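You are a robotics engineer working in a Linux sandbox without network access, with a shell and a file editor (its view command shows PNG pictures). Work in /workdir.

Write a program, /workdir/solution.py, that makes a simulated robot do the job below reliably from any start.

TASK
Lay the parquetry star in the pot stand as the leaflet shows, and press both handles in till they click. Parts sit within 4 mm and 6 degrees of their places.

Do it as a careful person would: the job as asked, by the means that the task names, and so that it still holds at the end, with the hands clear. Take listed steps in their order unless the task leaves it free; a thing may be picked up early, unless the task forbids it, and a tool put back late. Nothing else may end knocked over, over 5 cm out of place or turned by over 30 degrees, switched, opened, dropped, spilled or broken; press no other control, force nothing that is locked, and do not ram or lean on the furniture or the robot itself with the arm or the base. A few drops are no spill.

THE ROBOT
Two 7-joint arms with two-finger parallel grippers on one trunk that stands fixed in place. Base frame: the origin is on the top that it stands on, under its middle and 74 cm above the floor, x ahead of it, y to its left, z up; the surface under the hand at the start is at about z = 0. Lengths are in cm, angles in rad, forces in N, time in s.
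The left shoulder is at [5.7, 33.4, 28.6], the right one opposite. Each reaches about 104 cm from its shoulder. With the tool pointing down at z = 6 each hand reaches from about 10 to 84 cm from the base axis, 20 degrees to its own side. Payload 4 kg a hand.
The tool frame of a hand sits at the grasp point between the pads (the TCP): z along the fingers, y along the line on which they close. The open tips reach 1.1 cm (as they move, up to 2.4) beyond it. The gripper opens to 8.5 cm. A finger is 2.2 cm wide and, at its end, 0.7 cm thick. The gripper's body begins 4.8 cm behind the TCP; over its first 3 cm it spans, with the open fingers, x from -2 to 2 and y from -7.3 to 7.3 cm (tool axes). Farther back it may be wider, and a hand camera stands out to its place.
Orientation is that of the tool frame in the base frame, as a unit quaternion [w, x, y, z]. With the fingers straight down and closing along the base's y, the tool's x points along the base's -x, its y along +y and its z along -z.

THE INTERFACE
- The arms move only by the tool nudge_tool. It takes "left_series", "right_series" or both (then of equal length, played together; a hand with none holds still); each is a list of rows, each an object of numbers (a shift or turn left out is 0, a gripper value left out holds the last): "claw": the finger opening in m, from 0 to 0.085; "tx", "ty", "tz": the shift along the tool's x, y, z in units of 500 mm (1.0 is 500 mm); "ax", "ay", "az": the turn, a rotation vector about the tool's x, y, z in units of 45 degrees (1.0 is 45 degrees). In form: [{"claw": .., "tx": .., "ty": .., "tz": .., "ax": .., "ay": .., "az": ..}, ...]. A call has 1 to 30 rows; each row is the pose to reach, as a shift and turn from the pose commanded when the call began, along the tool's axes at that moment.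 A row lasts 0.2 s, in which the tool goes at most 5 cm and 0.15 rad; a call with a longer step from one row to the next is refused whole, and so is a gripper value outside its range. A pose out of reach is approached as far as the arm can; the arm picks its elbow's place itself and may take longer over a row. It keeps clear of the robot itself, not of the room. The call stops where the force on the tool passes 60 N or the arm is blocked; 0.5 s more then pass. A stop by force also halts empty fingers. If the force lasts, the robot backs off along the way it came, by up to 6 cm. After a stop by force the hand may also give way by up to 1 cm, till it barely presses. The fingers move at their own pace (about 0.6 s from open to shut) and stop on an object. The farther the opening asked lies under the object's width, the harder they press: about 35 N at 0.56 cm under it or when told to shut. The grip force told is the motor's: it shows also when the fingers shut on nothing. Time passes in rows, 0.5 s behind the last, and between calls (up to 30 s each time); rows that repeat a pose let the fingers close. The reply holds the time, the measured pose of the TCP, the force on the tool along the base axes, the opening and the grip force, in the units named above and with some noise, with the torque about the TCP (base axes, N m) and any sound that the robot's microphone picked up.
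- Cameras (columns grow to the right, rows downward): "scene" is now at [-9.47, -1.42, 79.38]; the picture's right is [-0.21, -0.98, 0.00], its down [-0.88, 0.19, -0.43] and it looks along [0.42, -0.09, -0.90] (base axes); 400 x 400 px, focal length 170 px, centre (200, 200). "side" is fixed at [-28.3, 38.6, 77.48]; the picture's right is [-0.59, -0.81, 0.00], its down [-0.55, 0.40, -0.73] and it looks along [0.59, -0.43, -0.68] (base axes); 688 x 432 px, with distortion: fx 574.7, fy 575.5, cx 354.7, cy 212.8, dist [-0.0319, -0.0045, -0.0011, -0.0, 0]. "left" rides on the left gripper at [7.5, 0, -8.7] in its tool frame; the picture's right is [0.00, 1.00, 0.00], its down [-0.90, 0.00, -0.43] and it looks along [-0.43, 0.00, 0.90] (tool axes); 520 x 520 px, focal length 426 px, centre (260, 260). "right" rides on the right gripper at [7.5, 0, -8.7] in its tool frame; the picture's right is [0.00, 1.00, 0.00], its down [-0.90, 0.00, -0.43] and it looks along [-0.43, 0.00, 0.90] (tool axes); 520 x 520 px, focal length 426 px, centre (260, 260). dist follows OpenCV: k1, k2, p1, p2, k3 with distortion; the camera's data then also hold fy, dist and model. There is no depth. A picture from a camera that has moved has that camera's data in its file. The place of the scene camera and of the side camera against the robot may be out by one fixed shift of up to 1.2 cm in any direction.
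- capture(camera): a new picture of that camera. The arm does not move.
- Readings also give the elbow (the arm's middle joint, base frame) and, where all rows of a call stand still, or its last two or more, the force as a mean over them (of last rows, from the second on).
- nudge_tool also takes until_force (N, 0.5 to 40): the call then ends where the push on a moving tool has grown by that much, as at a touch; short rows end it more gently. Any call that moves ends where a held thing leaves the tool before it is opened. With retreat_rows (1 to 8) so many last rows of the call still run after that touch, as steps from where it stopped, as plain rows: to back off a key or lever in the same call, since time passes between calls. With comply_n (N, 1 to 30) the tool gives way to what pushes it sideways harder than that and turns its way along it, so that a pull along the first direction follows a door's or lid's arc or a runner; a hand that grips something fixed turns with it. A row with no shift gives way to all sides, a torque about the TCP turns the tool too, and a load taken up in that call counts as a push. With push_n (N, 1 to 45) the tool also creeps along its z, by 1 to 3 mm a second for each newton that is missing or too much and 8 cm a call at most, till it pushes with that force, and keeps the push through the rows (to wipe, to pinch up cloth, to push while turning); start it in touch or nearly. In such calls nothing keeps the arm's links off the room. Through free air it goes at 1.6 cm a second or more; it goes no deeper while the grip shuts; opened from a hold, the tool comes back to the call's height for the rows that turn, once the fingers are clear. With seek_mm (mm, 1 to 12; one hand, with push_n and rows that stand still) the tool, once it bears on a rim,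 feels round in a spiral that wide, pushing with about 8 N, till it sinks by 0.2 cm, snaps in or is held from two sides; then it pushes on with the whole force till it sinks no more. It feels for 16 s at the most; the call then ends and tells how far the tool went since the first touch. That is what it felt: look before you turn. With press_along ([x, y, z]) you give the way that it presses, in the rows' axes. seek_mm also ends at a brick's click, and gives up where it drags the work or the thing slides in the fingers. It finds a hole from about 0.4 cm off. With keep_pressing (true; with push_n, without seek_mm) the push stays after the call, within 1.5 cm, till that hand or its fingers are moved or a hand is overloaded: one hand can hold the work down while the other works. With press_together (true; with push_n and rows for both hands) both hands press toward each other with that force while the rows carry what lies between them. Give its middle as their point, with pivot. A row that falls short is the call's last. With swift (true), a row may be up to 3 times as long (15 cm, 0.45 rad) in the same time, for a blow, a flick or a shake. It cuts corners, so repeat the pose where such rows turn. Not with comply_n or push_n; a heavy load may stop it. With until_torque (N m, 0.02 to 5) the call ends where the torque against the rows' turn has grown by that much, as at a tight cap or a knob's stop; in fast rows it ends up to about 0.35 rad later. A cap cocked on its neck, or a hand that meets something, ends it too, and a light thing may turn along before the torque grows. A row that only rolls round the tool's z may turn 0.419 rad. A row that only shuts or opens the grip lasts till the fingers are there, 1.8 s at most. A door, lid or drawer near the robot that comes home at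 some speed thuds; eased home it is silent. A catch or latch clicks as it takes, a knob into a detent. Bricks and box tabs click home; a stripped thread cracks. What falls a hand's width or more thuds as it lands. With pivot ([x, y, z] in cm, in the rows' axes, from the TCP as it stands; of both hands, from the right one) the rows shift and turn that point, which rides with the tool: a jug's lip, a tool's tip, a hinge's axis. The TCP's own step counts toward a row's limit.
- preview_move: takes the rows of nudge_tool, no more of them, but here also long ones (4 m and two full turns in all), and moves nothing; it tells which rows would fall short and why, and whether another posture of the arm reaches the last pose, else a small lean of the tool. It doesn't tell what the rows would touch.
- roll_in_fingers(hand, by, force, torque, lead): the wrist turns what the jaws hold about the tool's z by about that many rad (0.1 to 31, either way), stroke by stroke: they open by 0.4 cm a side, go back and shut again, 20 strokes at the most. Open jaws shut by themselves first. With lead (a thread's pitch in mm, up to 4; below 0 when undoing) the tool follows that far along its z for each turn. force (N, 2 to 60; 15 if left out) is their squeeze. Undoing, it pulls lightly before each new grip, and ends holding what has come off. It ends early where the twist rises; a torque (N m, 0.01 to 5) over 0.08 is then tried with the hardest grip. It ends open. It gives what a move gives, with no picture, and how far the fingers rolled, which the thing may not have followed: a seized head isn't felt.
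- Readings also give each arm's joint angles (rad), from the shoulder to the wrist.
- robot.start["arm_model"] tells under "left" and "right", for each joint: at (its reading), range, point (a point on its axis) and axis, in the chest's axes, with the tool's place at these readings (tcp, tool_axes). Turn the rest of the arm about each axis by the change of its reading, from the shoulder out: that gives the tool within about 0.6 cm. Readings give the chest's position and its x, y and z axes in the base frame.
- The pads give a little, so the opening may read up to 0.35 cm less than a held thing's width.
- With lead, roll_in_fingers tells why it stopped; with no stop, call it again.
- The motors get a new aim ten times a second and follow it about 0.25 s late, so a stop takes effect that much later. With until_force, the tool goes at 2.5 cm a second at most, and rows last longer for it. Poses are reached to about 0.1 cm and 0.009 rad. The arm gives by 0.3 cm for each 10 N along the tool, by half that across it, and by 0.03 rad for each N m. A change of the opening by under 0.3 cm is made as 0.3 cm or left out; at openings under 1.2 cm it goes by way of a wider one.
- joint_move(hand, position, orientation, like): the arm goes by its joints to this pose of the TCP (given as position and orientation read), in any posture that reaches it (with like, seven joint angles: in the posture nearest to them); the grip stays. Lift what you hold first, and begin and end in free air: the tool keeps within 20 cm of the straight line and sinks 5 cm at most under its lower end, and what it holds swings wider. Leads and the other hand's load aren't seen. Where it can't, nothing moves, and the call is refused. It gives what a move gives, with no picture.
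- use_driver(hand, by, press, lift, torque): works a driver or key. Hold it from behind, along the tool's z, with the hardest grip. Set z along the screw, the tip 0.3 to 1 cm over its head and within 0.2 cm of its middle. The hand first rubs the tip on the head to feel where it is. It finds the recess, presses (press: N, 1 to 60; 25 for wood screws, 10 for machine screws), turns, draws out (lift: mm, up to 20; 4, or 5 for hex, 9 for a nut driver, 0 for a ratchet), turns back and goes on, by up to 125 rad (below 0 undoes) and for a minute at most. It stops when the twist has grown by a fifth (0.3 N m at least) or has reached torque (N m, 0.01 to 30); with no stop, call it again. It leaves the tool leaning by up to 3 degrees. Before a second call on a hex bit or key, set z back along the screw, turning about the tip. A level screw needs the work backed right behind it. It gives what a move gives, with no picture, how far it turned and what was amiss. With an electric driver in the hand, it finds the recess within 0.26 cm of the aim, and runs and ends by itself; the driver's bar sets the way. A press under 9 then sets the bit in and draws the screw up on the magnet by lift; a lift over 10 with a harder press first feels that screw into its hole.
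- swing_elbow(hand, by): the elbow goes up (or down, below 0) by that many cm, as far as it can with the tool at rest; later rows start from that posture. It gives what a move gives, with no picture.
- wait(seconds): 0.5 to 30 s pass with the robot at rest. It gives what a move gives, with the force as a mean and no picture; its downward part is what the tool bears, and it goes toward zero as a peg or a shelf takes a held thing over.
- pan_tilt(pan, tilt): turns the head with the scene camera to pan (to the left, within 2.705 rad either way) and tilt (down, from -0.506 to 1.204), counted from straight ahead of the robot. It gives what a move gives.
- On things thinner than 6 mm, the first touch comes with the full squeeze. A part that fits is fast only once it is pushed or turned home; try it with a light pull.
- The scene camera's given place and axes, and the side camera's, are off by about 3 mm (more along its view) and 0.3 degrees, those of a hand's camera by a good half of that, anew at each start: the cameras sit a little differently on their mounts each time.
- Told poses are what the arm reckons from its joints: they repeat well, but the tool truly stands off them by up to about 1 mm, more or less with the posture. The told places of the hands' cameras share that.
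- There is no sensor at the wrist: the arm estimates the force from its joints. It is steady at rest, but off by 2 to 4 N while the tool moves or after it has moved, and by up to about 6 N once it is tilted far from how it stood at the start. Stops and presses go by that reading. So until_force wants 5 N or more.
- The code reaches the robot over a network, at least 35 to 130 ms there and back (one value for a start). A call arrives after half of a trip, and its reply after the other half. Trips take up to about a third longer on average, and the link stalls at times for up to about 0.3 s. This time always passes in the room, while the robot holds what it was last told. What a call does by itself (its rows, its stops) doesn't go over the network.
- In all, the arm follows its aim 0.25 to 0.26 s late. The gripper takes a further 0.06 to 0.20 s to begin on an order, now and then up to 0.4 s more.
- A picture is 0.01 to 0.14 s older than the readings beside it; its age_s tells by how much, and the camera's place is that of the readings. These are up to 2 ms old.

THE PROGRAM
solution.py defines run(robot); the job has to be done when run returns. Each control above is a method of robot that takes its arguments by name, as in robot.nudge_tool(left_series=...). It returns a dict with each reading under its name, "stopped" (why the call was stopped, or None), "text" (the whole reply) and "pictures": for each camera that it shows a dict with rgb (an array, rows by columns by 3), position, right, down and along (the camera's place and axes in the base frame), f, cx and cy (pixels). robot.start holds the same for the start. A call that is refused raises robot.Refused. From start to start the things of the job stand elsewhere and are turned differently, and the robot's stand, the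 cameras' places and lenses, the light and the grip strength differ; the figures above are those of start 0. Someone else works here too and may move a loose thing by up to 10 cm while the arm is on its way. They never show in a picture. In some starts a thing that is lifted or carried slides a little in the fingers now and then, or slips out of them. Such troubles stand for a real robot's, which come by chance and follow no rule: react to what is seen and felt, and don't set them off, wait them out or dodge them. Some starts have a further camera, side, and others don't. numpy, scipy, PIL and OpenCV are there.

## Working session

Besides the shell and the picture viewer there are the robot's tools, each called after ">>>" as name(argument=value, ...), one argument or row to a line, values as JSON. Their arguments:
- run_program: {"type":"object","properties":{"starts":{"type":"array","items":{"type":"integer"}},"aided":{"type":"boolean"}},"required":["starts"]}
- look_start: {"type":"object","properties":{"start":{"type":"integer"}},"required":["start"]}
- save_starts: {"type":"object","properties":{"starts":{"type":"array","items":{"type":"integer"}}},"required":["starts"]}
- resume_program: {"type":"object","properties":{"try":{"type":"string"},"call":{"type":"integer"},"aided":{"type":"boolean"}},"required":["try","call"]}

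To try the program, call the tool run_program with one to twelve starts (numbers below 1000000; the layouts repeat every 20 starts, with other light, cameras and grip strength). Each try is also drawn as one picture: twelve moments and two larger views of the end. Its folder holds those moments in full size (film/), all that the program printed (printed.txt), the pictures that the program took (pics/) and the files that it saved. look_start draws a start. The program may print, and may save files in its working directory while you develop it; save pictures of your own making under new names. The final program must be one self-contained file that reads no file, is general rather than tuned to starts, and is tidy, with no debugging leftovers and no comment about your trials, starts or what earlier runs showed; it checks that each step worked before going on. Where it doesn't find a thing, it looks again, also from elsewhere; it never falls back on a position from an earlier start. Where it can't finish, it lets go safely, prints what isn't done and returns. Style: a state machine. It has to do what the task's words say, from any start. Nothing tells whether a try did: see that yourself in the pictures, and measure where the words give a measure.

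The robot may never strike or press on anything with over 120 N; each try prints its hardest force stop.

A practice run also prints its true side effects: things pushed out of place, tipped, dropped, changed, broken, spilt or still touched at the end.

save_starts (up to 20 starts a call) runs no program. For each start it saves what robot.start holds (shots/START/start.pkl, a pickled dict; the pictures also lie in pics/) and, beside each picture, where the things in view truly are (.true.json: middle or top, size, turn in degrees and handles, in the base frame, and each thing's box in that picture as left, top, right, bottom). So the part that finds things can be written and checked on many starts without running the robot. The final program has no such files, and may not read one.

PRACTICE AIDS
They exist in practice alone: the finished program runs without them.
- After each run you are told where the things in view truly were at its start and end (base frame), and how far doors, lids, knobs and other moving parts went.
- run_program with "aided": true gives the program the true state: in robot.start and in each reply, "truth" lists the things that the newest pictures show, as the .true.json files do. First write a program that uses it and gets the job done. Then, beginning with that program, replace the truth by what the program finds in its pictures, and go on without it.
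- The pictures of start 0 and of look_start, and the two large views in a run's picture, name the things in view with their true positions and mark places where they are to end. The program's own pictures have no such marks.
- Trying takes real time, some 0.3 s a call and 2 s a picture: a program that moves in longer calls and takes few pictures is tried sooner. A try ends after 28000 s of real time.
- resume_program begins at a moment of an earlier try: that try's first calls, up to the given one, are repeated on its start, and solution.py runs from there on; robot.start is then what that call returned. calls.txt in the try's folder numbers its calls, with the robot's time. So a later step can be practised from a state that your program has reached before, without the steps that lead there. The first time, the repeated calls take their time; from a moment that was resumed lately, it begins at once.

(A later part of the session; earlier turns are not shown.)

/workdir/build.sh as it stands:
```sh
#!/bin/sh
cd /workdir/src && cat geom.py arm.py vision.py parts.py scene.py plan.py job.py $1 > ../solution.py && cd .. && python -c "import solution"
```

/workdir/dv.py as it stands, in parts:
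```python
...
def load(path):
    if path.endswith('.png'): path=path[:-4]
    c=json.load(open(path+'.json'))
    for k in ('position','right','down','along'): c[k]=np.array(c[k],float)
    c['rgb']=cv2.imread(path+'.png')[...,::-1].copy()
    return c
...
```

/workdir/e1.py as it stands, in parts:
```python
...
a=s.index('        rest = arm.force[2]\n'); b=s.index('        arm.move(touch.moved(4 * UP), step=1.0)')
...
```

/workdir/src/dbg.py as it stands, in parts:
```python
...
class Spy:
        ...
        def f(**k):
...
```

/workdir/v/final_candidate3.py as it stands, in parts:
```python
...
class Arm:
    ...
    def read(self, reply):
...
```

```bash
cd /workdir && ls runs/051_start7010/pics | head -4; ls runs/051_start7010/pics | wc -l; python - <<'EOF'
import glob,json,re
L=[l.split() for l in open('runs/051_start7010/calls.txt')]
short={'nudge_tool':'n','preview_move':'p','capture':'C','swing_elbow':'e','joint_move':'J'}
s=''.join(short[l[3]] for l in L)
for i in range(0,len(s),100): print(i+1,L[i][1],s[i:i+100])
caps=[int(l[0]) for l in L if l[3]=='capture']
print(len(caps))
fs=sorted(glob.glob('runs/051_start7010/pics/*.json'))
print(fs[:6],len(fs))
EOF
grep -n "press>\|insert>" runs/052_start7010/log.txt | cut -c1-120; grep -A3 "press>" runs/052_start7010/log.txt | cut -c1-260
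```

```text
000_left.json
000_left.png
000_right.json
000_right.png
274
1 1.2 nnepnnepnnCpnCpnCepnCepnpnCpnCpnCepnCpnepnCepnCnpnnnpnCnCnnnnnnnnnnnpnCpnCepnnnnpnCpnCnpnnnnpnCnCnnn
101 147.9 nnnnnnnnpnCepnCpnnnnpnnpnnCpnCnpnnnpnCnCnnnnnnnnnnnepnCpnCpnnnnpnCpnCnpnnnnpnCnCnnnnnnnnnnpnCpnCpnnn
201 268.1 npnnnnnpnCpnCpnnnnpnCpnCnpnnnnnpnCnCnnnnnnnnnnnpnCpnCpnnnnnpnnepnCpnCnpnnnnnpnCnCnnnnnnnnnnnpnCpnCep
301 396.9 nnnnpnnnnnpnCpnCepnnnnpnCepnCnpnnnpnnpnCpnCpnnCpnCpnCpnnCepnnCpnCnpnnnpnCnCnnnnnnnnnnnpnCpnCpnnnnpnC
401 536.2 pnCnpnnnnnpnCnCnnnnnnnnnnnpnCpnCpnnnnpnCpnCnpnnnpnCnCnnnnnpnCpnCpnnnnpnnepnnnCpnCnpnnnpnCnCnnnnnnnnn
501 656.8 nnpnCpnCpnnnnpnnnnnpnCpnCpnnnnpnpnepnCpnCnpnnnnnnpnnpnCpnCpnnCpnCpnCnpnnnnpnCnCnnnnnnpnCpnCepnnnnpnC
601 788.1 epnCnpnnnnpnCpnCpnnCpnCpnCnpnnnnnpnCpnCpnnCpnCpnCnpnnnnnnnnnnpnCnCnnnepnCpnCepnnCpnCpnCpnnCpnnnnpnCp
701 918.6 nCnpnnnpnnCnnnnnnnCnnepnnCnnnnnnnepnnepnCpnCnpnnnnnnnpnCpnCepnnCpnCpnCnpnnnnnpnnCnnnnnnnnnCnnnCnnnCn
801 1063.7 npnnnCnnnnnnnnnnpnCpnCepnnCpnn
133
['runs/051_start7010/pics/000_left.json', 'runs/051_start7010/pics/000_right.json', 'runs/051_start7010/pics/000_scene.json', 'runs/051_start7010/pics/000_side.json', 'runs/051_start7010/pics/013_left.json', 'runs/051_start7010/pics/016_left.json'] 137
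147: 647   872s insert>choose  hold [-0.24 -0.08  0.02] [0.37 6.11 0.84] stand [32.1  -9.9   2.65] -0.1 cpu 0.9
149: 657   892s press>choose  cpu 0.2
157: 691   951s insert>choose  hold [ 0.07 -0.06  0.02] [-0.01  0.96  0.69] stand [ 32.07 -10.15   2.5 ] 0.1 cpu 2.5
161: 717   976s press>choose  cpu 0.2
 657   892s press>choose  cpu 0.2
    [664] nudge_tool stopped=stopped in row 10 (right hand): the force on the tool changed by as much as was asked; the commanded pose now lies on the row's line, as far along as the tool got heard=None F=[2.9, -2.1, 0.2] [1.4, -0.7, 1.8]
    [669] nudge_tool stopped=None heard=snap F=[2.9, -2.0, 0.3] [-2.9, -0.9, 26.3]
 670   892s choose>approach handle [38.46 26.97  1.12] left w7.0/8.3 cost 2.1 -> 13  cpu 0.0
--
 717   976s press>choose  cpu 0.2
    [724] nudge_tool stopped=stopped in row 10 (left hand): the force on the tool changed by as much as was asked; the commanded pose now lies on the row's line, as far along as the tool got heard=None F=[2.6, -1.8, 1.7] [1.2, -1.0, 0.6]
    [731] nudge_tool stopped=None heard=snap F=[-1.5, 2.6, 27.9] [1.2, -1.1, 0.7]
 732   976s choose>inspect  cpu 0.0
```

```bash
cd /workdir && python - <<'EOF'
import glob,json,re,numpy as np
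L=[l.split() for l in open('runs/051_start7010/calls.txt')]
short={'nudge_tool':'n','preview_move':'p','capture':'C','swing_elbow':'e','joint_move':'J'}
fs=sorted(glob.glob('runs/051_start7010/pics/*.json'))[4:]
P={int(f.split('/')[-1][:3]):f for f in fs}
out='';t=0
for l in L:
    n=int(l[0]);d=float(l[1])-t;t=float(l[1])
    if l[3]=='capture':
        j=json.load(open(P[n])); 
        if n>300: print(out,f'| C{n}',P[n].split('_')[-1][0],np.round(j['position']).astype(int))
        out=''
    elif l[3]=='preview_move': out+='p '
    else: out+=f'{short[l[3]]}{d:.1f} '
EOF
```

```text
Traceback (most recent call last):
  File "<stdin>", line 10, in <module>
KeyError: 11
```

```bash
cd /workdir && python - <<'EOF'
import glob,json,re,numpy as np
L=[l.split() for l in open('runs/051_start7010/calls.txt')]
short={'nudge_tool':'n','preview_move':'p','capture':'C','swing_elbow':'e','joint_move':'J'}
fs=sorted(glob.glob('runs/051_start7010/pics/*.json'))[4:]
out='';t=0;k=0
for l in L:
    n=int(l[0]);d=float(l[1])-t;t=float(l[1])
    if l[3]=='capture':
        j=json.load(open(fs[k])); 
        if n>290: print(out,f'| C{n}',fs[k].split('/')[-1][:5],np.round(j['position']).astype(int))
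        out='';k+=1
    elif l[3]=='preview_move': out+='p '
    else: out+=f'{short[l[3]]}{d:.1f} '
EOF
```

```text
n1.6 n0.7 n0.7 n0.8 n0.7 n0.7 n0.8 n0.7 n0.9 n1.4 n1.1 p n1.9  | C295 330_r [ 36 -12  20]
p n3.8  | C298 333_r [30 -4 20]
e1.3 p n2.4 n0.7 n2.2 n1.1 p n1.5 n0.7 n2.2 n1.5 n1.2 p n2.6  | C313 349_r [30 -4 20]
p n3.7  | C316 352_r [22 -9 20]
e2.0 p n4.0 n0.7 n2.1 n1.2 p n7.5  | C325 362_r [ 46 -37  24]
e1.3 p n2.3  | C329 366_r [ 47 -31  18]
n2.3 p n1.6 n0.9 n1.1 p n2.8 n0.7 p n2.5  | C340 377_r [ 43 -16  28]
p n3.8  | C343 380_r [37 -8 28]
p n5.3 n1.4  | C347 385_r [ 37 -23  28]
p n2.0  | C350 388_r [ 33 -17  24]
p n3.7  | C353 391_r [ 40 -10  24]
p n5.0 n2.5  | C357 395_r [ 25 -12  24]
e4.4 p n6.6 n3.7  | C362 401_r [ 44 -26  25]
p n2.3  | C365 404_r [ 43 -20  20]
n3.0 p n1.5 n1.2 n1.2 p n2.1  | C373 412_r [ 43 -15  16]
n1.5  | C375 414_r [ 43 -16  15]
n1.6 n0.7 n0.7 n0.8 n0.7 n0.7 n0.8 n0.7 n0.8 n1.1 n1.1 p n1.9  | C389 429_r [ 43 -15  20]
p n3.7  | C392 432_r [36 -8 20]
p n2.4 n0.7 n2.1 n1.2 p n4.2  | C400 440_r [34 19 24]
p n2.3  | C403 443_r [36 13 18]
n2.3 p n1.5 n0.8 n0.7 n1.3 n1.2 p n3.4  | C413 454_r [43 -5 16]
n1.4  | C415 456_r [43 -4 15]
n1.5 n0.7 n0.7 n0.8 n0.7 n0.8 n0.7 n0.7 n0.8 n0.9 n1.1 p n1.9  | C429 470_r [43 -5 20]
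p n3.7  | C432 473_r [36  3 20]
p n2.7 n0.8 n2.1 n1.3 p n4.3  | C440 482_r [46 12 24]
p n2.3  | C443 485_r [47 17 18]
n2.7 p n1.5 n1.1 n1.2 p n3.2  | C451 493_r [33  2 16]
n1.5  | C453 495_r [32  3 14]
n1.5 n0.7 n0.8 n0.9 n1.1 p n1.9  | C461 503_r [33  2 20]
p n3.7  | C464 506_r [23  0 20]
p n4.0 n0.7 n2.1 n1.2 p n7.3 n2.5 e0.9 p n6.7 n3.4 n0.7  | C478 521_l [ 27 -37  24]
p n2.4  | C481 524_l [ 29 -32  18]
n2.3 p n1.6 n1.1 n1.2 p n2.4  | C489 533_l [ 33 -22  16]
n1.4  | C491 535_l [ 32 -23  15]
n1.5 n0.7 n0.7 n0.8 n0.7 n0.7 n0.8 n0.7 n0.9 n1.4 n1.2 p n2.0  | C505 549_l [ 33 -22  20]
p n3.7  | C508 552_l [ 36 -13  20]
p n4.0 n0.7 n2.2 n1.1 p n1.6 n0.7 n2.2 n1.3 n1.1 p n2.3  | C522 567_l [ 35 -20  20]
p n3.7  | C525 570_l [ 35 -11  20]
p n4.0 n0.7 n2.1 n1.2 p n6.6 p n3.2 e0.8 p n3.9  | C538 583_r [ 37 -30  24]
p n2.4  | C541 586_r [ 40 -35  18]
n2.4 p n1.6 n0.7 n0.8 n0.7 n1.1 n1.2 p n1.7 n0.7 p n2.3  | C555 601_r [ 42 -28  28]
p n3.8  | C558 604_r [ 35 -21  28]
p n5.3 n1.4  | C562 608_r [ 37 -36  28]
p n3.3  | C565 611_r [ 38 -26  24]
p n2.3  | C568 614_r [ 41 -31  18]
n2.5 p n1.6 n0.7 n1.2 n1.1 p n3.3  | C577 624_r [42 -3 16]
n1.5  | C579 626_r [43 -3 15]
n1.5 n0.8 n0.7 n0.7 n1.0 n1.1 p n1.9  | C588 635_r [42 -4 20]
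p n3.8  | C591 638_r [33 -5 20]
e2.0 p n4.1 n0.8 n2.1 n1.2 p n4.8  | C600 647_r [18 23 25]
e1.5 p n2.4  | C604 651_r [20 17 19]
n2.1 p n1.5 n1.0 n1.1 n1.2 p n2.6  | C613 661_r [24 18 28]
p n3.7  | C616 664_r [14 20 28]
p n5.4 n1.3  | C620 668_r [24  9 28]
p n3.8  | C623 671_r [18 25 24]
p n2.3  | C626 674_r [20 19 19]
n2.0 p n1.6 n0.7 n1.6 n1.2 n1.1 p n2.5  | C636 684_r [24 18 28]
p n3.8  | C639 688_r [14 20 28]
p n5.3 n1.4  | C643 692_r [24  9 28]
p n3.7  | C646 695_r [18 24 24]
p n2.4  | C649 698_r [20 18 19]
n2.1 p n1.5 n0.7 n0.8 n0.7 n0.7 n0.8 n0.7 n0.8 n0.9 n1.1 p n4.9  | C664 713_r [22 -4 16]
n1.3  | C666 715_r [21 -4 15]
n1.4 n1.1 n0.7 e1.3 p n2.6  | C673 722_r [22 -4 28]
p n3.7  | C676 725_r [ 18 -13  28]
e0.8 p n5.3 n1.4  | C681 731_r [31 -5 28]
p n2.0  | C684 734_r [38 -5 24]
p n3.8  | C687 737_r [28 -3 24]
p n5.3 n1.4  | C691 741_r [ 38 -15  24]
p n4.3 n0.8 n2.1 n1.2 p n4.5  | C699 749_r [ 38 -29  18]
p n1.9  | C702 752_r [ 32 -31  13]
n11.5 p n1.6 n1.1 n1.2 p n6.5 n2.4  | C711 762_r [ 32 -17  19]
n2.5 n0.7 n0.7 n0.8 n0.7 n0.7 n2.4  | C719 770_r [ 32 -14  17]
n1.8 n1.1 e1.6 p n5.4 n2.1  | C726 777_r [ 32 -12  23]
n1.9 n2.6 n0.9 n1.0 n0.9 n1.0 n1.5 e2.1 p n6.5 n0.9 e0.9 p n4.1  | C741 793_l [51 38 17]
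p n1.9  | C744 796_l [50 31 12]
n1.8 p n1.5 n0.7 n0.8 n1.6 n1.2 n1.1 n1.2 p n2.2  | C756 808_l [46 28 28]
p n3.7  | C759 811_l [39 34 28]
e0.8 p n5.3 n1.4  | C764 816_l [41 20 28]
p n4.3  | C767 819_l [48 38 19]
p n2.0  | C770 822_l [49 32 13]
n2.1 p n1.5 n0.9 n0.7 n1.2 n1.1 p n6.2 n4.3  | C781 834_l [32  9 18]
n2.8 n0.7 n0.7 n0.8 n0.7 n0.7 n0.8 n1.6 n0.7  | C791 844_l [32  7 17]
n1.7 n1.7 n0.7  | C795 848_l [32  7 17]
n1.6 n0.8 n2.3  | C799 852_l [32  7 16]
n1.9 n1.1 p n5.0 n4.6 n3.0  | C806 859_l [32 -8 23]
n1.8 n2.9 n0.9 n1.0 n0.9 n0.9 n1.0 n0.9 n1.0 n1.5 p n2.7  | C819 872_l [ 32 -18  24]
p n3.8  | C822 876_l [ 39 -11  24]
e1.8 p n5.3 n1.4  | C827 881_l [ 25 -11  24]
```

```bash
cd /workdir && cat > solution.py <<'EOF'
def run(robot):
    print(robot.start.get("stopped"), "|", robot.start["text"][:900])
EOF
```

```text
(no output)
```

>>> resume_program(
  try="051_start7010",
  call=667,
)

```text
start 7010: the program ran to its end; ended at 869 s after 0 calls; force stops 1, the hardest at 60 N; side effects: none; picture: runs/053_start7010/film.png
truly, at the start (base frame, cm): cream diamond middle [32.0, 14.3, 1.6], turned 24.0 degrees; black diamond middle [23.2, 6.5, 1.6], turned -14.0 degrees; cream diamond middle [23.2, -33.7, 1.6], turned -14.0 degrees; black diamond middle [32.0, -27.1, 1.6], turned 24.0 degrees; cream diamond middle [40.8, 6.5, 1.6], turned -8.0 degrees; black diamond middle [40.8, -33.7, 1.6], turned -8.0 degrees; red diamond middle [32.0, 7.1, 1.6], turned 24.0 degrees; red diamond middle [18.0, 13.7, 1.4], turned -173.0 degrees; red diamond middle [40.8, 13.7, 1.6], turned -8.0 degrees; red diamond middle [23.2, -26.5, 1.6], turned -14.0 degrees; red diamond middle [40.8, -26.5, 1.6], turned -8.0 degrees; red diamond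 middle [32.0, -34.3, 1.6], turned 24.0 degrees; bar handle middle [36.7, 26.6, 1.1], turned 106.0 degrees; bar handle middle [33.9, -45.2, 1.3], turned -84.0 degrees; parquetry leaflet middle [61.2, -3.8, 13.3], turned -89.0 degrees; pot stand middle [32.0, -10.0, 1.8], turned -90.0 degrees
truly, at the end (base frame, cm): cream diamond middle [28.9, -8.2, 2.6], turned -30.0 degrees; black diamond middle [32.0, -6.4, 2.6], turned -90.0 degrees; cream diamond middle [31.9, -13.6, 2.6], turned -90.0 degrees; black diamond middle [35.1, -11.9, 2.6], turned 150.0 degrees; cream diamond middle [35.1, -8.2, 2.6], turned 30.0 degrees; black diamond middle [28.8, -11.8, 2.6], turned 30.0 degrees; red diamond middle [35.1, -4.6, 2.6], turned -30.0 degrees; red diamond middle [25.7, -9.9, 3.2], turned -92.0 degrees; red diamond middle [28.9, -4.6, 2.6], turned 30.0 degrees; red diamond middle [28.8, -15.4, 2.6], turned -30.0 degrees; red diamond middle [35.0, -15.5, 2.6], turned 30.0 degrees; red diamond middle [38.4, -10.0, 2.6], turned 90.0 degrees; bar handle middle [36.8, 26.6, 1.1], turned 105.0 degrees; bar handle middle [33.9, -45.2, 1.3], turned -85.0 degrees; pot stand middle [32.0, -10.0, 1.8], turned -90.0 degrees; parquetry project board middle [32.0, -10.0, 1.2], turned -90.0 degrees
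stopped in row 4 (right hand): the force on the tool passed its limit at 60 N (the readings are from after the stop); the commanded pose is now the measured one | time_s: 869.3
left_position: [14.68, 59.56, 32.08]
left_orientation: [-0.001, 0.966, 0.257, -0.002]
left_force: [2.4, -0.3, 1.7]
left_wrist_torque: [0.21, 0.18, -0.13]
left_width: 8.48
left_grip_force: 0.1
left_joint angles: [-0.319, -0.127, 0.836, 1.895, 0.101, 1.333, 0.607]
left_elbow: [1.11, 32.19, 70.4]
right_position: [25.35, -10.05, 6.03]
right_orientation: [-0.007, 0.502, 0.865, 0.002]
right_force: [0.2, -1.8, -1.0]
right_wrist_torque: [0.3, 0.1, 0.26]
right_width: 2.96
right_grip_force: 0.2
right_joint angles: [0.517, 0.508, -0.438, 2.302, 0.492, 0.414, 0.728]
right_elbow: [23.89, -23.48, 65.5]
right joints allow a turn about the tool's z of: [5.585, -3.142]
chest position: [0.02, 0.0, 28.58]
chest axes: [[1.0, 0.0, 0.0], [0.0, 1.0, 0.0], [0.0, 0.0, 1.0]]
head pan, tilt: [-0.199, 1.072]
stops so far: 1, the hardest at 60 N
stopped in row 4 (right hand): the force on the tool pass
```

```bash
cd /workdir && ./build.sh && cmp solution.py v/final_candidate3.py && cmp solution.py runs/051_start7010/solution.py && echo "final build restored"; ls runs/053_start7010 runs/053_start7010/film; cat runs/053_start7010/printed.txt | tail -8
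```

```text
final build restored
runs/053_start7010:
calls.txt
film
film.png
printed.txt
solution.py

runs/053_start7010/film:
00_0s.png
01_31s.png
02_89s.png
03_113s.png
04_144s.png
05_212s.png
06_265s.png
07_368s.png
08_460s.png
09_575s.png
10_793s.png
11_869s.png
right_joint angles: [0.517, 0.508, -0.438, 2.302, 0.492, 0.414, 0.728]
right_elbow: [23.89, -23.48, 65.5]
right joints allow a turn about the tool's z of: [5.585, -3.142]
chest position: [0.02, 0.0, 28.58]
chest axes: [[1.0, 0.0, 0.0], [0.0, 1.0, 0.0], [0.0, 0.0, 1.0]]
head pan, tilt: [-0.199, 1.072]
stops so far: 1, the hardest at 60 N
stopped in row 4 (right hand): the force on the tool pass
```

```bash
cd /workdir && python - <<'EOF'
import cv2,glob,numpy as np
fs=['runs/051_start7010/pics/713_right.png','runs/051_start7010/pics/715_right.png']+sorted(glob.glob('runs/053_start7010/pics/*right.png'))[-1:]+['runs/051_start7010/pics/722_right.png']
print(fs)
ims=[cv2.resize(cv2.imread(f),(520,520)) for f in fs]
while len(ims)<4: ims.append(np.zeros_like(ims[0]))
cv2.imwrite('v/a.png',np.vstack([np.hstack(ims[:2]),np.hstack(ims[2:4])]))
EOF
```

```text
['runs/051_start7010/pics/713_right.png', 'runs/051_start7010/pics/715_right.png', 'runs/051_start7010/pics/722_right.png']
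```

View /workdir/v/a.png

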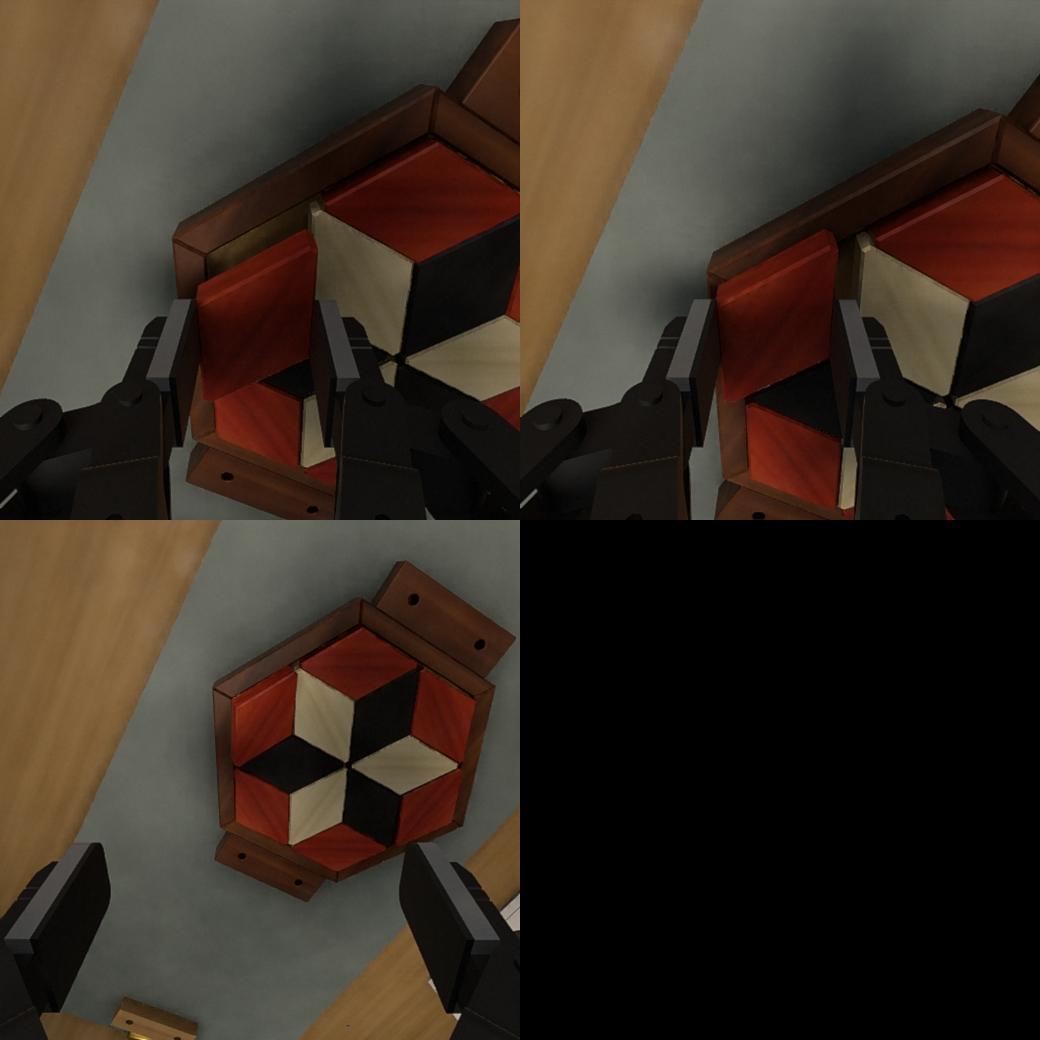

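View /workdir/runs/053_start7010/film.png

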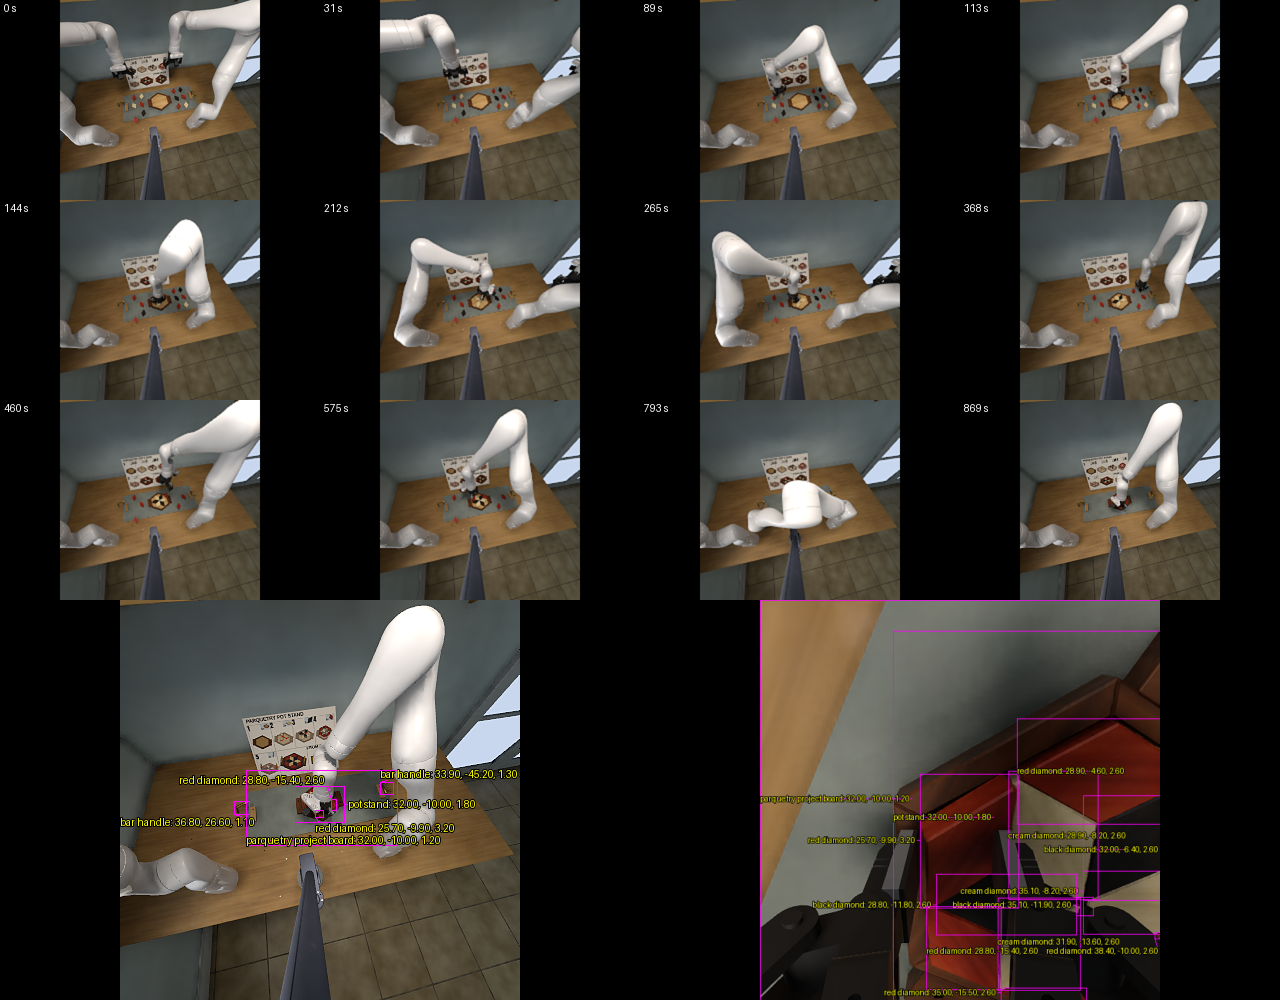

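```bash
cd /workdir && cmp solution.py v/final_candidate3.py && grep -n -i "trial\|debug\|earlier run\|todo\|start [0-9]" solution.py; grep -n "#" solution.py; python - <<'EOF'
import ast,re
src=open('/workdir/solution.py').read(); tree=ast.parse(src)
names=[n.name for n in ast.walk(tree) if isinstance(n,(ast.FunctionDef,ast.ClassDef))]
print('defined but never used:',[n for n in set(names) if not n.startswith('__') and len(re.findall(r'\b'+n+r'\b',src))<2])
EOF
```

```text
20:# ---------------------------------------------------------------- geometry (cm, rad)
108:# ---------------------------------------------------------------- arms
339:# ---------------------------------------------------------------- pictures and edge fitting
622:# ---------------------------------------------------------------- the things of the job
888:# ---------------------------------------------------------------- what is where
1273:# ---------------------------------------------------------------- choosing grips and places
1522:# ---------------------------------------------------------------- the job
1549:    # ------------------------------------------------------------ moving about
1674:    # ------------------------------------------------------------ states
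defined but never used: []
```

>>> run_program(
  starts=[8001,8005,8006,8009,8010,8011,8012,8014,8017,8018],
)

```text
start 8001: the program ran to its end; ended at 1061 s after 707 calls; force stops 0; side effects: none; picture: runs/054_start8001/film.png
truly, at the start (base frame, cm): cream diamond middle [43.7, 35.2, 0.7], turned -73.0 degrees; black diamond middle [23.2, 11.5, 1.6], turned -14.0 degrees; cream diamond middle [23.2, -28.7, 1.6], turned -14.0 degrees; black diamond middle [32.0, -22.1, 1.6], turned 24.0 degrees; cream diamond middle [46.4, 8.6, 1.3], turned -88.0 degrees; black diamond middle [42.4, -31.5, 1.6], turned 94.0 degrees; red diamond middle [32.0, 12.1, 1.6], turned 24.0 degrees; red diamond middle [23.2, 18.7, 1.6], turned -14.0 degrees; red diamond middle [40.8, 18.7, 1.6], turned -8.0 degrees; red diamond middle [18.6, -7.6, 1.6], turned -94.0 degrees; red diamond middle [41.7, -21.6, 1.6], turned 126.0 degrees; red diamond middle [32.0, -29.3, 1.6], turned 24.0 degrees; bar handle middle [43.9, 24.7, 1.5], turned -70.0 degrees; bar handle middle [28.9, -42.1, 1.2], turned -138.0 degrees; parquetry leaflet middle [59.8, -7.5, 13.3], turned -91.0 degrees; pot stand middle [32.0, -5.0, 1.8], turned -90.0 degrees
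truly, at the end (base frame, cm): cream diamond middle [35.1, -3.2, 2.6], turned -149.0 degrees; black diamond middle [32.0, -1.3, 2.6], turned -90.0 degrees; cream diamond middle [32.1, -8.5, 2.6], turned -90.0 degrees; black diamond middle [28.9, -6.8, 2.6], turned 30.0 degrees; cream diamond middle [28.9, -3.2, 2.6], turned 150.0 degrees; black diamond middle [35.2, -6.8, 2.6], turned 150.0 degrees; red diamond middle [28.9, 0.4, 2.6], turned 30.0 degrees; red diamond middle [38.3, -5.0, 2.6], turned 90.0 degrees; red diamond middle [35.2, 0.4, 2.6], turned -30.0 degrees; red diamond middle [25.7, -5.0, 2.6], turned -89.0 degrees; red diamond middle [35.1, -10.5, 2.6], turned -150.0 degrees; red diamond middle [29.0, -10.5, 2.6], turned -30.0 degrees; bar handle middle [32.0, 4.8, 3.8], turned -90.0 degrees; bar handle middle [32.0, -14.8, 3.8], turned 90.0 degrees
The star is laid and both handles have clicked.

start 8005: the program ran to its end; ended at 943 s after 705 calls; force stops 0; side effects: none; picture: runs/054_start8005/film.png
truly, at the start (base frame, cm): cream diamond middle [33.1, 25.3, 1.6], turned 74.0 degrees; black diamond middle [23.2, 16.5, 1.6], turned -14.0 degrees; cream diamond middle [23.2, -23.7, 1.6], turned -14.0 degrees; black diamond middle [32.0, -17.1, 1.6], turned 24.0 degrees; cream diamond middle [37.9, 15.2, 1.6], turned -9.0 degrees; black diamond middle [42.2, -26.8, 1.6], turned -55.0 degrees; red diamond middle [33.4, 39.3, 0.7], turned 164.0 degrees; red diamond middle [23.5, 25.6, 1.6], turned -100.0 degrees; red diamond middle [40.5, 26.7, 1.6], turned 113.0 degrees; red diamond middle [23.2, -16.5, 1.6], turned -14.0 degrees; red diamond middle [42.8, -16.3, 1.6], turned 20.0 degrees; red diamond middle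 [32.0, -24.3, 1.6], turned 24.0 degrees; bar handle middle [50.5, 25.2, 0.6], turned 70.0 degrees; bar handle middle [38.5, -36.4, 1.2], turned -65.0 degrees; pot stand middle [32.0, 0.0, 1.8], turned -90.0 degrees; parquetry project board middle [32.0, 0.0, 1.2], turned -90.0 degrees
truly, at the end (base frame, cm): cream diamond middle [28.9, 1.9, 2.6], turned -30.0 degrees; black diamond middle [32.0, 3.7, 2.6], turned 90.0 degrees; cream diamond middle [32.0, -3.6, 2.6], turned -90.0 degrees; black diamond middle [28.9, -1.8, 2.6], turned 30.0 degrees; cream diamond middle [35.0, 1.8, 2.6], turned 30.0 degrees; black diamond middle [35.2, -1.9, 2.6], turned -30.0 degrees; red diamond middle [38.3, 0.0, 2.6], turned 90.0 degrees; red diamond middle [28.9, 5.5, 2.6], turned -150.0 degrees; red diamond middle [35.1, 5.4, 2.6], turned 150.0 degrees; red diamond middle [25.7, 0.1, 2.6], turned -90.0 degrees; red diamond middle [35.2, -5.5, 2.6], turned 30.0 degrees; red diamond middle [28.9, -5.4, 2.6], turned -30.0 degrees; bar handle middle [32.0, 9.8, 3.8], turned -90.0 degrees; bar handle middle [32.0, -9.8, 3.8], turned -90.0 degrees
The star is laid and both handles have clicked.

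start 8006: the program ran to its end; ended at 991 s after 681 calls; force stops 0; side effects: none; picture: runs/054_start8006/film.png
truly, at the start (base frame, cm): cream diamond middle [31.4, 27.6, 0.7], turned -83.0 degrees; black diamond middle [18.2, 1.5, 1.6], turned -14.0 degrees; cream diamond middle [18.2, -38.7, 1.6], turned -14.0 degrees; black diamond middle [27.0, -32.1, 1.6], turned 24.0 degrees; cream diamond middle [38.3, 2.0, 1.6], turned 127.0 degrees; black diamond middle [35.8, -38.7, 1.6], turned -8.0 degrees; red diamond middle [27.0, 2.1, 1.6], turned 24.0 degrees; red diamond middle [18.2, 8.7, 1.6], turned -14.0 degrees; red diamond middle [38.3, 18.2, 1.6], turned 174.0 degrees; red diamond middle [18.2, -31.5, 1.6], turned -14.0 degrees; red diamond middle [35.8, -31.5, 1.6], turned -8.0 degrees; red diamond middle [27.0, -39.3, 1.6], turned 24.0 degrees; bar handle middle [45.0, 11.3, 0.6], turned -106.0 degrees; bar handle middle [29.7, -52.7, 0.9], turned -56.0 degrees; parquetry leaflet middle [54.5, -15.0, 13.3], turned -90.0 degrees; pot stand middle [27.0, -15.0, 1.8], turned -90.0 degrees
truly, at the end (base frame, cm): cream diamond middle [23.9, -13.2, 2.6], turned 150.0 degrees; black diamond middle [26.9, -11.3, 2.6], turned -90.0 degrees; cream diamond middle [26.9, -18.5, 2.6], turned -90.0 degrees; black diamond middle [23.8, -16.8, 2.6], turned 30.0 degrees; cream diamond middle [30.0, -13.2, 2.6], turned 30.0 degrees; black diamond middle [30.1, -16.7, 2.6], turned -30.0 degrees; red diamond middle [20.7, -14.9, 2.6], turned 90.0 degrees; red diamond middle [23.8, -9.5, 2.6], turned 30.0 degrees; red diamond middle [23.9, -20.5, 2.6], turned 150.0 degrees; red diamond middle [33.2, -14.8, 2.6], turned -90.0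 degrees; red diamond middle [30.1, -20.4, 2.6], turned 31.0 degrees; red diamond middle [30.1, -9.5, 2.6], turned -30.0 degrees; bar handle middle [27.0, -24.8, 3.8], turned 90.0 degrees; bar handle middle [27.0, -5.2, 3.8], turned 90.0 degrees
The star is laid and both handles have clicked.

start 8009: the program ran to its end; ended at 1459 s after 989 calls; force stops 1, the hardest at 60 N; side effects: none; picture: runs/054_start8009/film.png
truly, at the start (base frame, cm): cream diamond middle [40.8, 31.7, 1.6], turned 121.0 degrees; black diamond middle [24.7, 22.4, 1.6], turned 165.0 degrees; cream diamond middle [23.2, -18.7, 1.6], turned -14.0 degrees; black diamond middle [32.0, -12.1, 1.6], turned 24.0 degrees; cream diamond middle [44.3, 20.1, 1.6], turned -7.0 degrees; black diamond middle [40.8, -18.7, 1.6], turned -8.0 degrees; red diamond middle [35.5, 21.8, 1.6], turned -135.0 degrees; red diamond middle [18.9, 28.9, 1.6], turned 179.0 degrees; red diamond middle [41.9, 41.5, 1.3], turned 86.0 degrees; red diamond middle [23.2, -11.5, 1.6], turned -14.0 degrees; red diamond middle [40.8, -11.5, 1.6], turned -8.0 degrees; red diamond middle [32.0, -19.3, 1.6], turned 24.0 degrees; bar handle middle [32.1, 41.0, 1.1], turned 63.0 degrees; bar handle middle [28.3, -29.7, 1.6], turned -90.0 degrees; pot stand middle [32.0, 5.0, 1.8], turned -90.0 degrees; parquetry project board middle [32.0, 5.0, 1.2], turned -90.0 degrees
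truly, at the end (base frame, cm): cream diamond middle [28.8, 6.8, 2.6], turned 150.0 degrees; black diamond middle [32.0, 8.7, 2.6], turned -90.0 degrees; cream diamond middle [31.9, 1.3, 2.6], turned -90.0 degrees; black diamond middle [28.9, 3.2, 2.6], turned 30.0 degrees; cream diamond middle [35.1, 6.7, 2.6], turned 30.0 degrees; black diamond middle [35.1, 3.1, 2.6], turned -30.0 degrees; red diamond middle [28.8, 10.4, 2.6], turned -150.0 degrees; red diamond middle [38.2, 4.8, 2.6], turned -90.0 degrees; red diamond middle [35.0, 10.5, 2.6], turned -30.0 degrees; red diamond middle [25.7, 5.0, 2.6], turned 90.0 degrees; red diamond middle [35.1, -0.5, 2.6], turned 29.0 degrees; red diamond middle [28.8, -0.4, 2.6], turned -30.0 degrees; bar handle middle [32.0, 14.8, 3.8], turned -90.0 degrees; bar handle middle [32.0, -4.8, 3.8], turned 90.0 degrees
The star is laid and both handles have clicked.

start 8010: the program ran to its end; ended at 972 s after 702 calls; force stops 0; side effects: none; picture: runs/054_start8010/film.png
truly, at the start (base frame, cm): cream diamond middle [32.0, 14.3, 1.6], turned 24.0 degrees; black diamond middle [23.2, 6.5, 1.6], turned -14.0 degrees; cream diamond middle [23.2, -33.7, 1.6], turned -14.0 degrees; black diamond middle [32.0, -27.1, 1.6], turned 24.0 degrees; cream diamond middle [40.8, 6.5, 1.6], turned -8.0 degrees; black diamond middle [40.8, -33.7, 1.6], turned -8.0 degrees; red diamond middle [32.0, 7.1, 1.6], turned 24.0 degrees; red diamond middle [18.0, 13.7, 1.4], turned -173.0 degrees; red diamond middle [40.8, 13.7, 1.6], turned -8.0 degrees; red diamond middle [23.2, -26.5, 1.6], turned -14.0 degrees; red diamond middle [40.8, -26.5, 1.6], turned -8.0 degrees; red diamond middle [32.0, -34.3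, 1.6], turned 24.0 degrees; bar handle middle [36.7, 26.6, 1.1], turned 106.0 degrees; bar handle middle [33.9, -45.2, 1.3], turned -84.0 degrees; pot stand middle [32.0, -10.0, 1.8], turned -90.0 degrees; parquetry project board middle [32.0, -10.0, 1.2], turned -90.0 degrees
truly, at the end (base frame, cm): cream diamond middle [29.0, -8.1, 2.6], turned 150.0 degrees; black diamond middle [32.1, -6.3, 2.6], turned -90.0 degrees; cream diamond middle [32.0, -13.7, 2.6], turned -90.0 degrees; black diamond middle [35.1, -11.9, 2.6], turned -30.0 degrees; cream diamond middle [35.1, -8.2, 2.6], turned 30.0 degrees; black diamond middle [28.9, -11.8, 2.6], turned 30.0 degrees; red diamond middle [28.9, -4.5, 2.6], turned 30.0 degrees; red diamond middle [25.9, -9.9, 2.6], turned 90.0 degrees; red diamond middle [35.2, -4.5, 2.6], turned -30.0 degrees; red diamond middle [28.9, -15.4, 2.6], turned -30.0 degrees; red diamond middle [35.1, -15.5, 2.6], turned 30.0 degrees; red diamond middle [38.2, -10.1, 2.6], turned 90.0 degrees; bar handle middle [32.0, -0.2, 3.8], turned -90.0 degrees; bar handle middle [32.0, -19.8, 3.8], turned 90.0 degrees
The star is laid and both handles have clicked.

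start 8011: the program ran to its end; ended at 1299 s after 917 calls; force stops 0; side effects: none; picture: runs/054_start8011/film.png
truly, at the start (base frame, cm): cream diamond middle [32.0, 19.3, 1.6], turned 24.0 degrees; black diamond middle [23.2, 11.5, 1.6], turned -14.0 degrees; cream diamond middle [23.2, -28.7, 1.6], turned -14.0 degrees; black diamond middle [32.0, -22.1, 1.6], turned 24.0 degrees; cream diamond middle [41.6, 12.5, 1.6], turned 99.0 degrees; black diamond middle [40.8, -28.7, 1.6], turned -8.0 degrees; red diamond middle [32.0, 12.1, 1.6], turned 24.0 degrees; red diamond middle [18.9, 20.0, 1.6], turned 39.0 degrees; red diamond middle [44.3, 23.7, 1.6], turned -51.0 degrees; red diamond middle [23.2, -21.5, 1.6], turned -14.0 degrees; red diamond middle [40.8, -21.5, 1.6], turned -8.0 degrees; red diamond middle [32.0, -29.3, 1.6], turned 24.0 degrees; bar handle middle [35.0, 30.5, 1.3], turned 79.0 degrees; bar handle middle [39.3, -35.9, 1.5], turned -171.0 degrees; pot stand middle [32.0, -5.0, 1.8], turned -90.0 degrees; parquetry project board middle [32.0, -5.0, 1.2], turned -90.0 degrees
truly, at the end (base frame, cm): cream diamond middle [28.9, -3.1, 2.6], turned -30.0 degrees; black diamond middle [32.0, -1.4, 2.6], turned -90.0 degrees; cream diamond middle [32.1, -8.6, 2.6], turned -90.0 degrees; black diamond middle [28.9, -6.8, 2.6], turned 30.0 degrees; cream diamond middle [35.1, -3.2, 2.6], turned 30.0 degrees; black diamond middle [35.2, -6.8, 2.6], turned -30.0 degrees; red diamond middle [35.1, 0.4, 2.6], turned -30.0 degrees; red diamond middle [28.9, 0.4, 2.6], turned 30.0 degrees; red diamond middle [38.4, -5.0, 2.6], turned -90.0 degrees; red diamond middle [28.9, -10.5, 2.6], turned -29.0 degrees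; red diamond middle [35.2, -10.4, 2.6], turned 30.0 degrees; red diamond middle [25.8, -4.9, 2.6], turned 91.0 degrees; bar handle middle [32.0, 4.8, 3.8], turned -90.0 degrees; bar handle middle [32.0, -14.8, 3.8], turned 90.0 degrees
The star is laid and both handles have clicked.

start 8012: the program ran to its end; ended at 990 s after 675 calls; force stops 0; side effects: none; picture: runs/054_start8012/film.png
truly, at the start (base frame, cm): cream diamond middle [27.0, 19.3, 1.6], turned 24.0 degrees; black diamond middle [18.2, 11.5, 1.6], turned -14.0 degrees; cream diamond middle [18.2, -28.7, 1.6], turned -14.0 degrees; black diamond middle [27.0, -22.1, 1.6], turned 24.0 degrees; cream diamond middle [39.7, 15.7, 1.6], turned -130.0 degrees; black diamond middle [35.8, -28.7, 1.6], turned -8.0 degrees; red diamond middle [27.0, 12.1, 1.6], turned 24.0 degrees; red diamond middle [18.2, 18.7, 1.6], turned -14.0 degrees; red diamond middle [41.6, 24.5, 1.3], turned 146.0 degrees; red diamond middle [18.2, -21.5, 1.6], turned -14.0 degrees; red diamond middle [35.8, -21.5, 1.6], turned -8.0 degrees; red diamond middle [27.0, -29.3, 1.6], turned 24.0 degrees; bar handle middle [33.9, 26.8, 1.5], turned 4.0 degrees; bar handle middle [36.5, -36.8, 1.5], turned -179.0 degrees; parquetry leaflet middle [55.6, -6.7, 13.3], turned -87.0 degrees; pot stand middle [27.0, -5.0, 1.8], turned -90.0 degrees
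truly, at the end (base frame, cm): cream diamond middle [24.0, -3.1, 2.6], turned -30.0 degrees; black diamond middle [27.0, -1.3, 2.6], turned 90.0 degrees; cream diamond middle [26.9, -8.7, 2.6], turned -90.0 degrees; black diamond middle [30.0, -6.9, 2.6], turned -30.0 degrees; cream diamond middle [30.1, -3.1, 2.6], turned -150.0 degrees; black diamond middle [23.9, -6.8, 2.6], turned 30.0 degrees; red diamond middle [30.2, 0.5, 2.6], turned -30.0 degrees; red diamond middle [23.8, 0.5, 2.6], turned 30.0 degrees; red diamond middle [33.3, -4.9, 2.6], turned 90.0 degrees; red diamond middle [20.8, -4.8, 2.6], turned -90.0 degrees; red diamond middle [30.1, -10.4, 2.6], turned 30.0 degrees; red diamond middle [23.8, -10.4, 2.6], turned -30.0 degrees; bar handle middle [27.0, 4.8, 3.8], turned -90.0 degrees; bar handle middle [27.0, -14.8, 3.8], turned 90.0 degrees
The star is laid and both handles have clicked.

start 8014: the program ran to its end; ended at 1016 s after 736 calls; force stops 0; side effects: none; picture: runs/054_start8014/film.png
truly, at the start (base frame, cm): cream diamond middle [35.9, 27.1, 1.2], turned 73.0 degrees; black diamond middle [27.9, 8.0, 1.6], turned 101.0 degrees; cream diamond middle [23.2, -33.7, 1.6], turned -14.0 degrees; black diamond middle [32.0, -27.1, 1.6], turned 24.0 degrees; cream diamond middle [45.1, 6.2, 1.6], turned 90.0 degrees; black diamond middle [45.0, -35.4, 1.6], turned -11.0 degrees; red diamond middle [46.0, 14.4, 1.4], turned -89.0 degrees; red diamond middle [26.1, 16.4, 1.6], turned 13.0 degrees; red diamond middle [38.0, 14.6, 1.6], turned -164.0 degrees; red diamond middle [23.2, -26.5, 1.6], turned -14.0 degrees; red diamond middle [40.8, -26.5, 1.6], turned -8.0 degrees; red diamond middle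 [32.0, -34.3, 1.6], turned 24.0 degrees; bar handle middle [32.0, 21.2, 3.5], turned -90.0 degrees; bar handle middle [23.1, -46.1, 1.0], turned -91.0 degrees; pot stand middle [32.0, -10.0, 1.8], turned -90.0 degrees; parquetry leaflet middle [60.3, -7.0, 13.3], turned -91.0 degrees
truly, at the end (base frame, cm): cream diamond middle [28.9, -8.1, 2.6], turned -30.0 degrees; black diamond middle [31.9, -6.3, 2.6], turned 90.0 degrees; cream diamond middle [32.0, -13.6, 2.6], turned -90.0 degrees; black diamond middle [28.9, -11.8, 2.6], turned 30.0 degrees; cream diamond middle [35.0, -8.2, 2.6], turned 30.0 degrees; black diamond middle [35.1, -11.8, 2.6], turned -30.0 degrees; red diamond middle [38.4, -10.0, 2.6], turned 90.0 degrees; red diamond middle [28.8, -4.6, 2.6], turned 30.0 degrees; red diamond middle [35.2, -4.6, 2.6], turned 150.0 degrees; red diamond middle [28.9, -15.4, 2.6], turned -30.0 degrees; red diamond middle [35.2, -15.4, 2.6], turned 30.0 degrees; red diamond middle [25.7, -10.1, 2.6], turned 90.0 degrees; bar handle middle [32.0, -0.2, 3.8], turned -90.0 degrees; bar handle middle [32.0, -19.8, 3.8], turned 90.0 degrees
The star is laid and both handles have clicked.

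start 8017: the program ran to its end; ended at 942 s after 692 calls; force stops 0; side effects: none; picture: runs/054_start8017/film.png
truly, at the start (base frame, cm): cream diamond middle [35.2, 38.2, 0.7], turned -178.0 degrees; black diamond middle [22.7, 25.7, 1.6], turned 32.0 degrees; cream diamond middle [23.2, -23.7, 1.6], turned -14.0 degrees; black diamond middle [32.0, -17.1, 1.6], turned 24.0 degrees; cream diamond middle [40.8, 16.5, 1.6], turned -8.0 degrees; black diamond middle [43.0, -24.0, 1.6], turned -92.0 degrees; red diamond middle [32.0, 17.1, 1.6], turned 24.0 degrees; red diamond middle [17.9, 3.7, 1.4], turned -79.0 degrees; red diamond middle [42.5, 24.7, 1.6], turned 156.0 degrees; red diamond middle [23.2, -16.5, 1.6], turned -14.0 degrees; red diamond middle [40.8, -16.5, 1.6], turned -8.0 degrees; red diamond middle [32.0, -24.3, 1.6], turned 24.0 degrees; bar handle middle [32.0, 31.2, 3.5], turned -90.0 degrees; bar handle middle [31.5, -36.3, 0.9], turned -89.0 degrees; pot stand middle [32.0, 0.0, 1.8], turned -90.0 degrees; parquetry project board middle [32.0, 0.0, 1.2], turned -90.0 degrees
truly, at the end (base frame, cm): cream diamond middle [28.9, 1.8, 2.6], turned 150.0 degrees; black diamond middle [32.0, 3.6, 2.6], turned 90.0 degrees; cream diamond middle [32.0, -3.7, 2.6], turned -90.0 degrees; black diamond middle [35.1, -1.8, 2.6], turned -30.0 degrees; cream diamond middle [35.1, 1.9, 2.6], turned 30.0 degrees; black diamond middle [28.8, -1.8, 2.6], turned -151.0 degrees; red diamond middle [35.2, 5.4, 2.6], turned -30.0 degrees; red diamond middle [25.6, 0.0, 2.6], turned -90.0 degrees; red diamond middle [28.9, 5.5, 2.6], turned -151.0 degrees; red diamond middle [28.9, -5.4, 2.6], turned -30.0 degrees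; red diamond middle [35.2, -5.4, 2.6], turned 30.0 degrees; red diamond middle [38.3, 0.1, 2.6], turned 90.0 degrees; bar handle middle [32.0, 9.8, 3.8], turned -90.0 degrees; bar handle middle [32.0, -9.8, 3.8], turned 90.0 degrees
The star is laid and both handles have clicked.

start 8018: the program ran to its end; ended at 912 s after 655 calls; force stops 0; side effects: none; picture: runs/054_start8018/film.png
truly, at the start (base frame, cm): cream diamond middle [27.1, 27.6, 1.2], turned 97.0 degrees; black diamond middle [15.9, 5.8, 1.6], turned -153.0 degrees; cream diamond middle [18.2, -33.7, 1.6], turned -14.0 degrees; black diamond middle [27.0, -27.1, 1.6], turned 24.0 degrees; cream diamond middle [35.8, 6.5, 1.6], turned -8.0 degrees; black diamond middle [35.8, -33.7, 1.6], turned -8.0 degrees; red diamond middle [27.0, 7.1, 1.6], turned 24.0 degrees; red diamond middle [18.2, 13.7, 1.6], turned -14.0 degrees; red diamond middle [38.7, 21.1, 1.6], turned -64.0 degrees; red diamond middle [18.2, -26.5, 1.6], turned -14.0 degrees; red diamond middle [35.8, -26.5, 1.6], turned -8.0 degrees; red diamond middle [27.0, -34.3, 1.6], turned 24.0 degrees; bar handle middle [32.6, 24.0, 1.5], turned -150.0 degrees; bar handle middle [34.3, -41.7, 1.5], turned 54.0 degrees; parquetry leaflet middle [54.0, -9.3, 13.3], turned -96.0 degrees; pot stand middle [27.0, -10.0, 1.8], turned -90.0 degrees
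truly, at the end (base frame, cm): cream diamond middle [23.9, -8.1, 2.6], turned -30.0 degrees; black diamond middle [27.0, -6.4, 2.6], turned 90.0 degrees; cream diamond middle [27.0, -13.6, 2.6], turned -90.0 degrees; black diamond middle [30.2, -11.9, 2.6], turned -30.0 degrees; cream diamond middle [30.1, -8.2, 2.6], turned 30.0 degrees; black diamond middle [23.9, -11.8, 2.6], turned 30.0 degrees; red diamond middle [23.8, -4.6, 2.6], turned 30.0 degrees; red diamond middle [33.2, -10.0, 2.6], turned 90.0 degrees; red diamond middle [30.2, -4.7, 2.6], turned -30.0 degrees; red diamond middle [20.7, -10.0, 2.6], turned -90.0 degrees; red diamond middle [30.2, -15.4, 2.6], turned 30.0 degrees; red diamond middle [23.9, -15.5, 2.6], turned -30.0 degrees; bar handle middle [27.0, -0.2, 3.8], turned 90.0 degrees; bar handle middle [27.0, -19.8, 3.8], turned -90.0 degrees
The star is laid and both handles have clicked.
```

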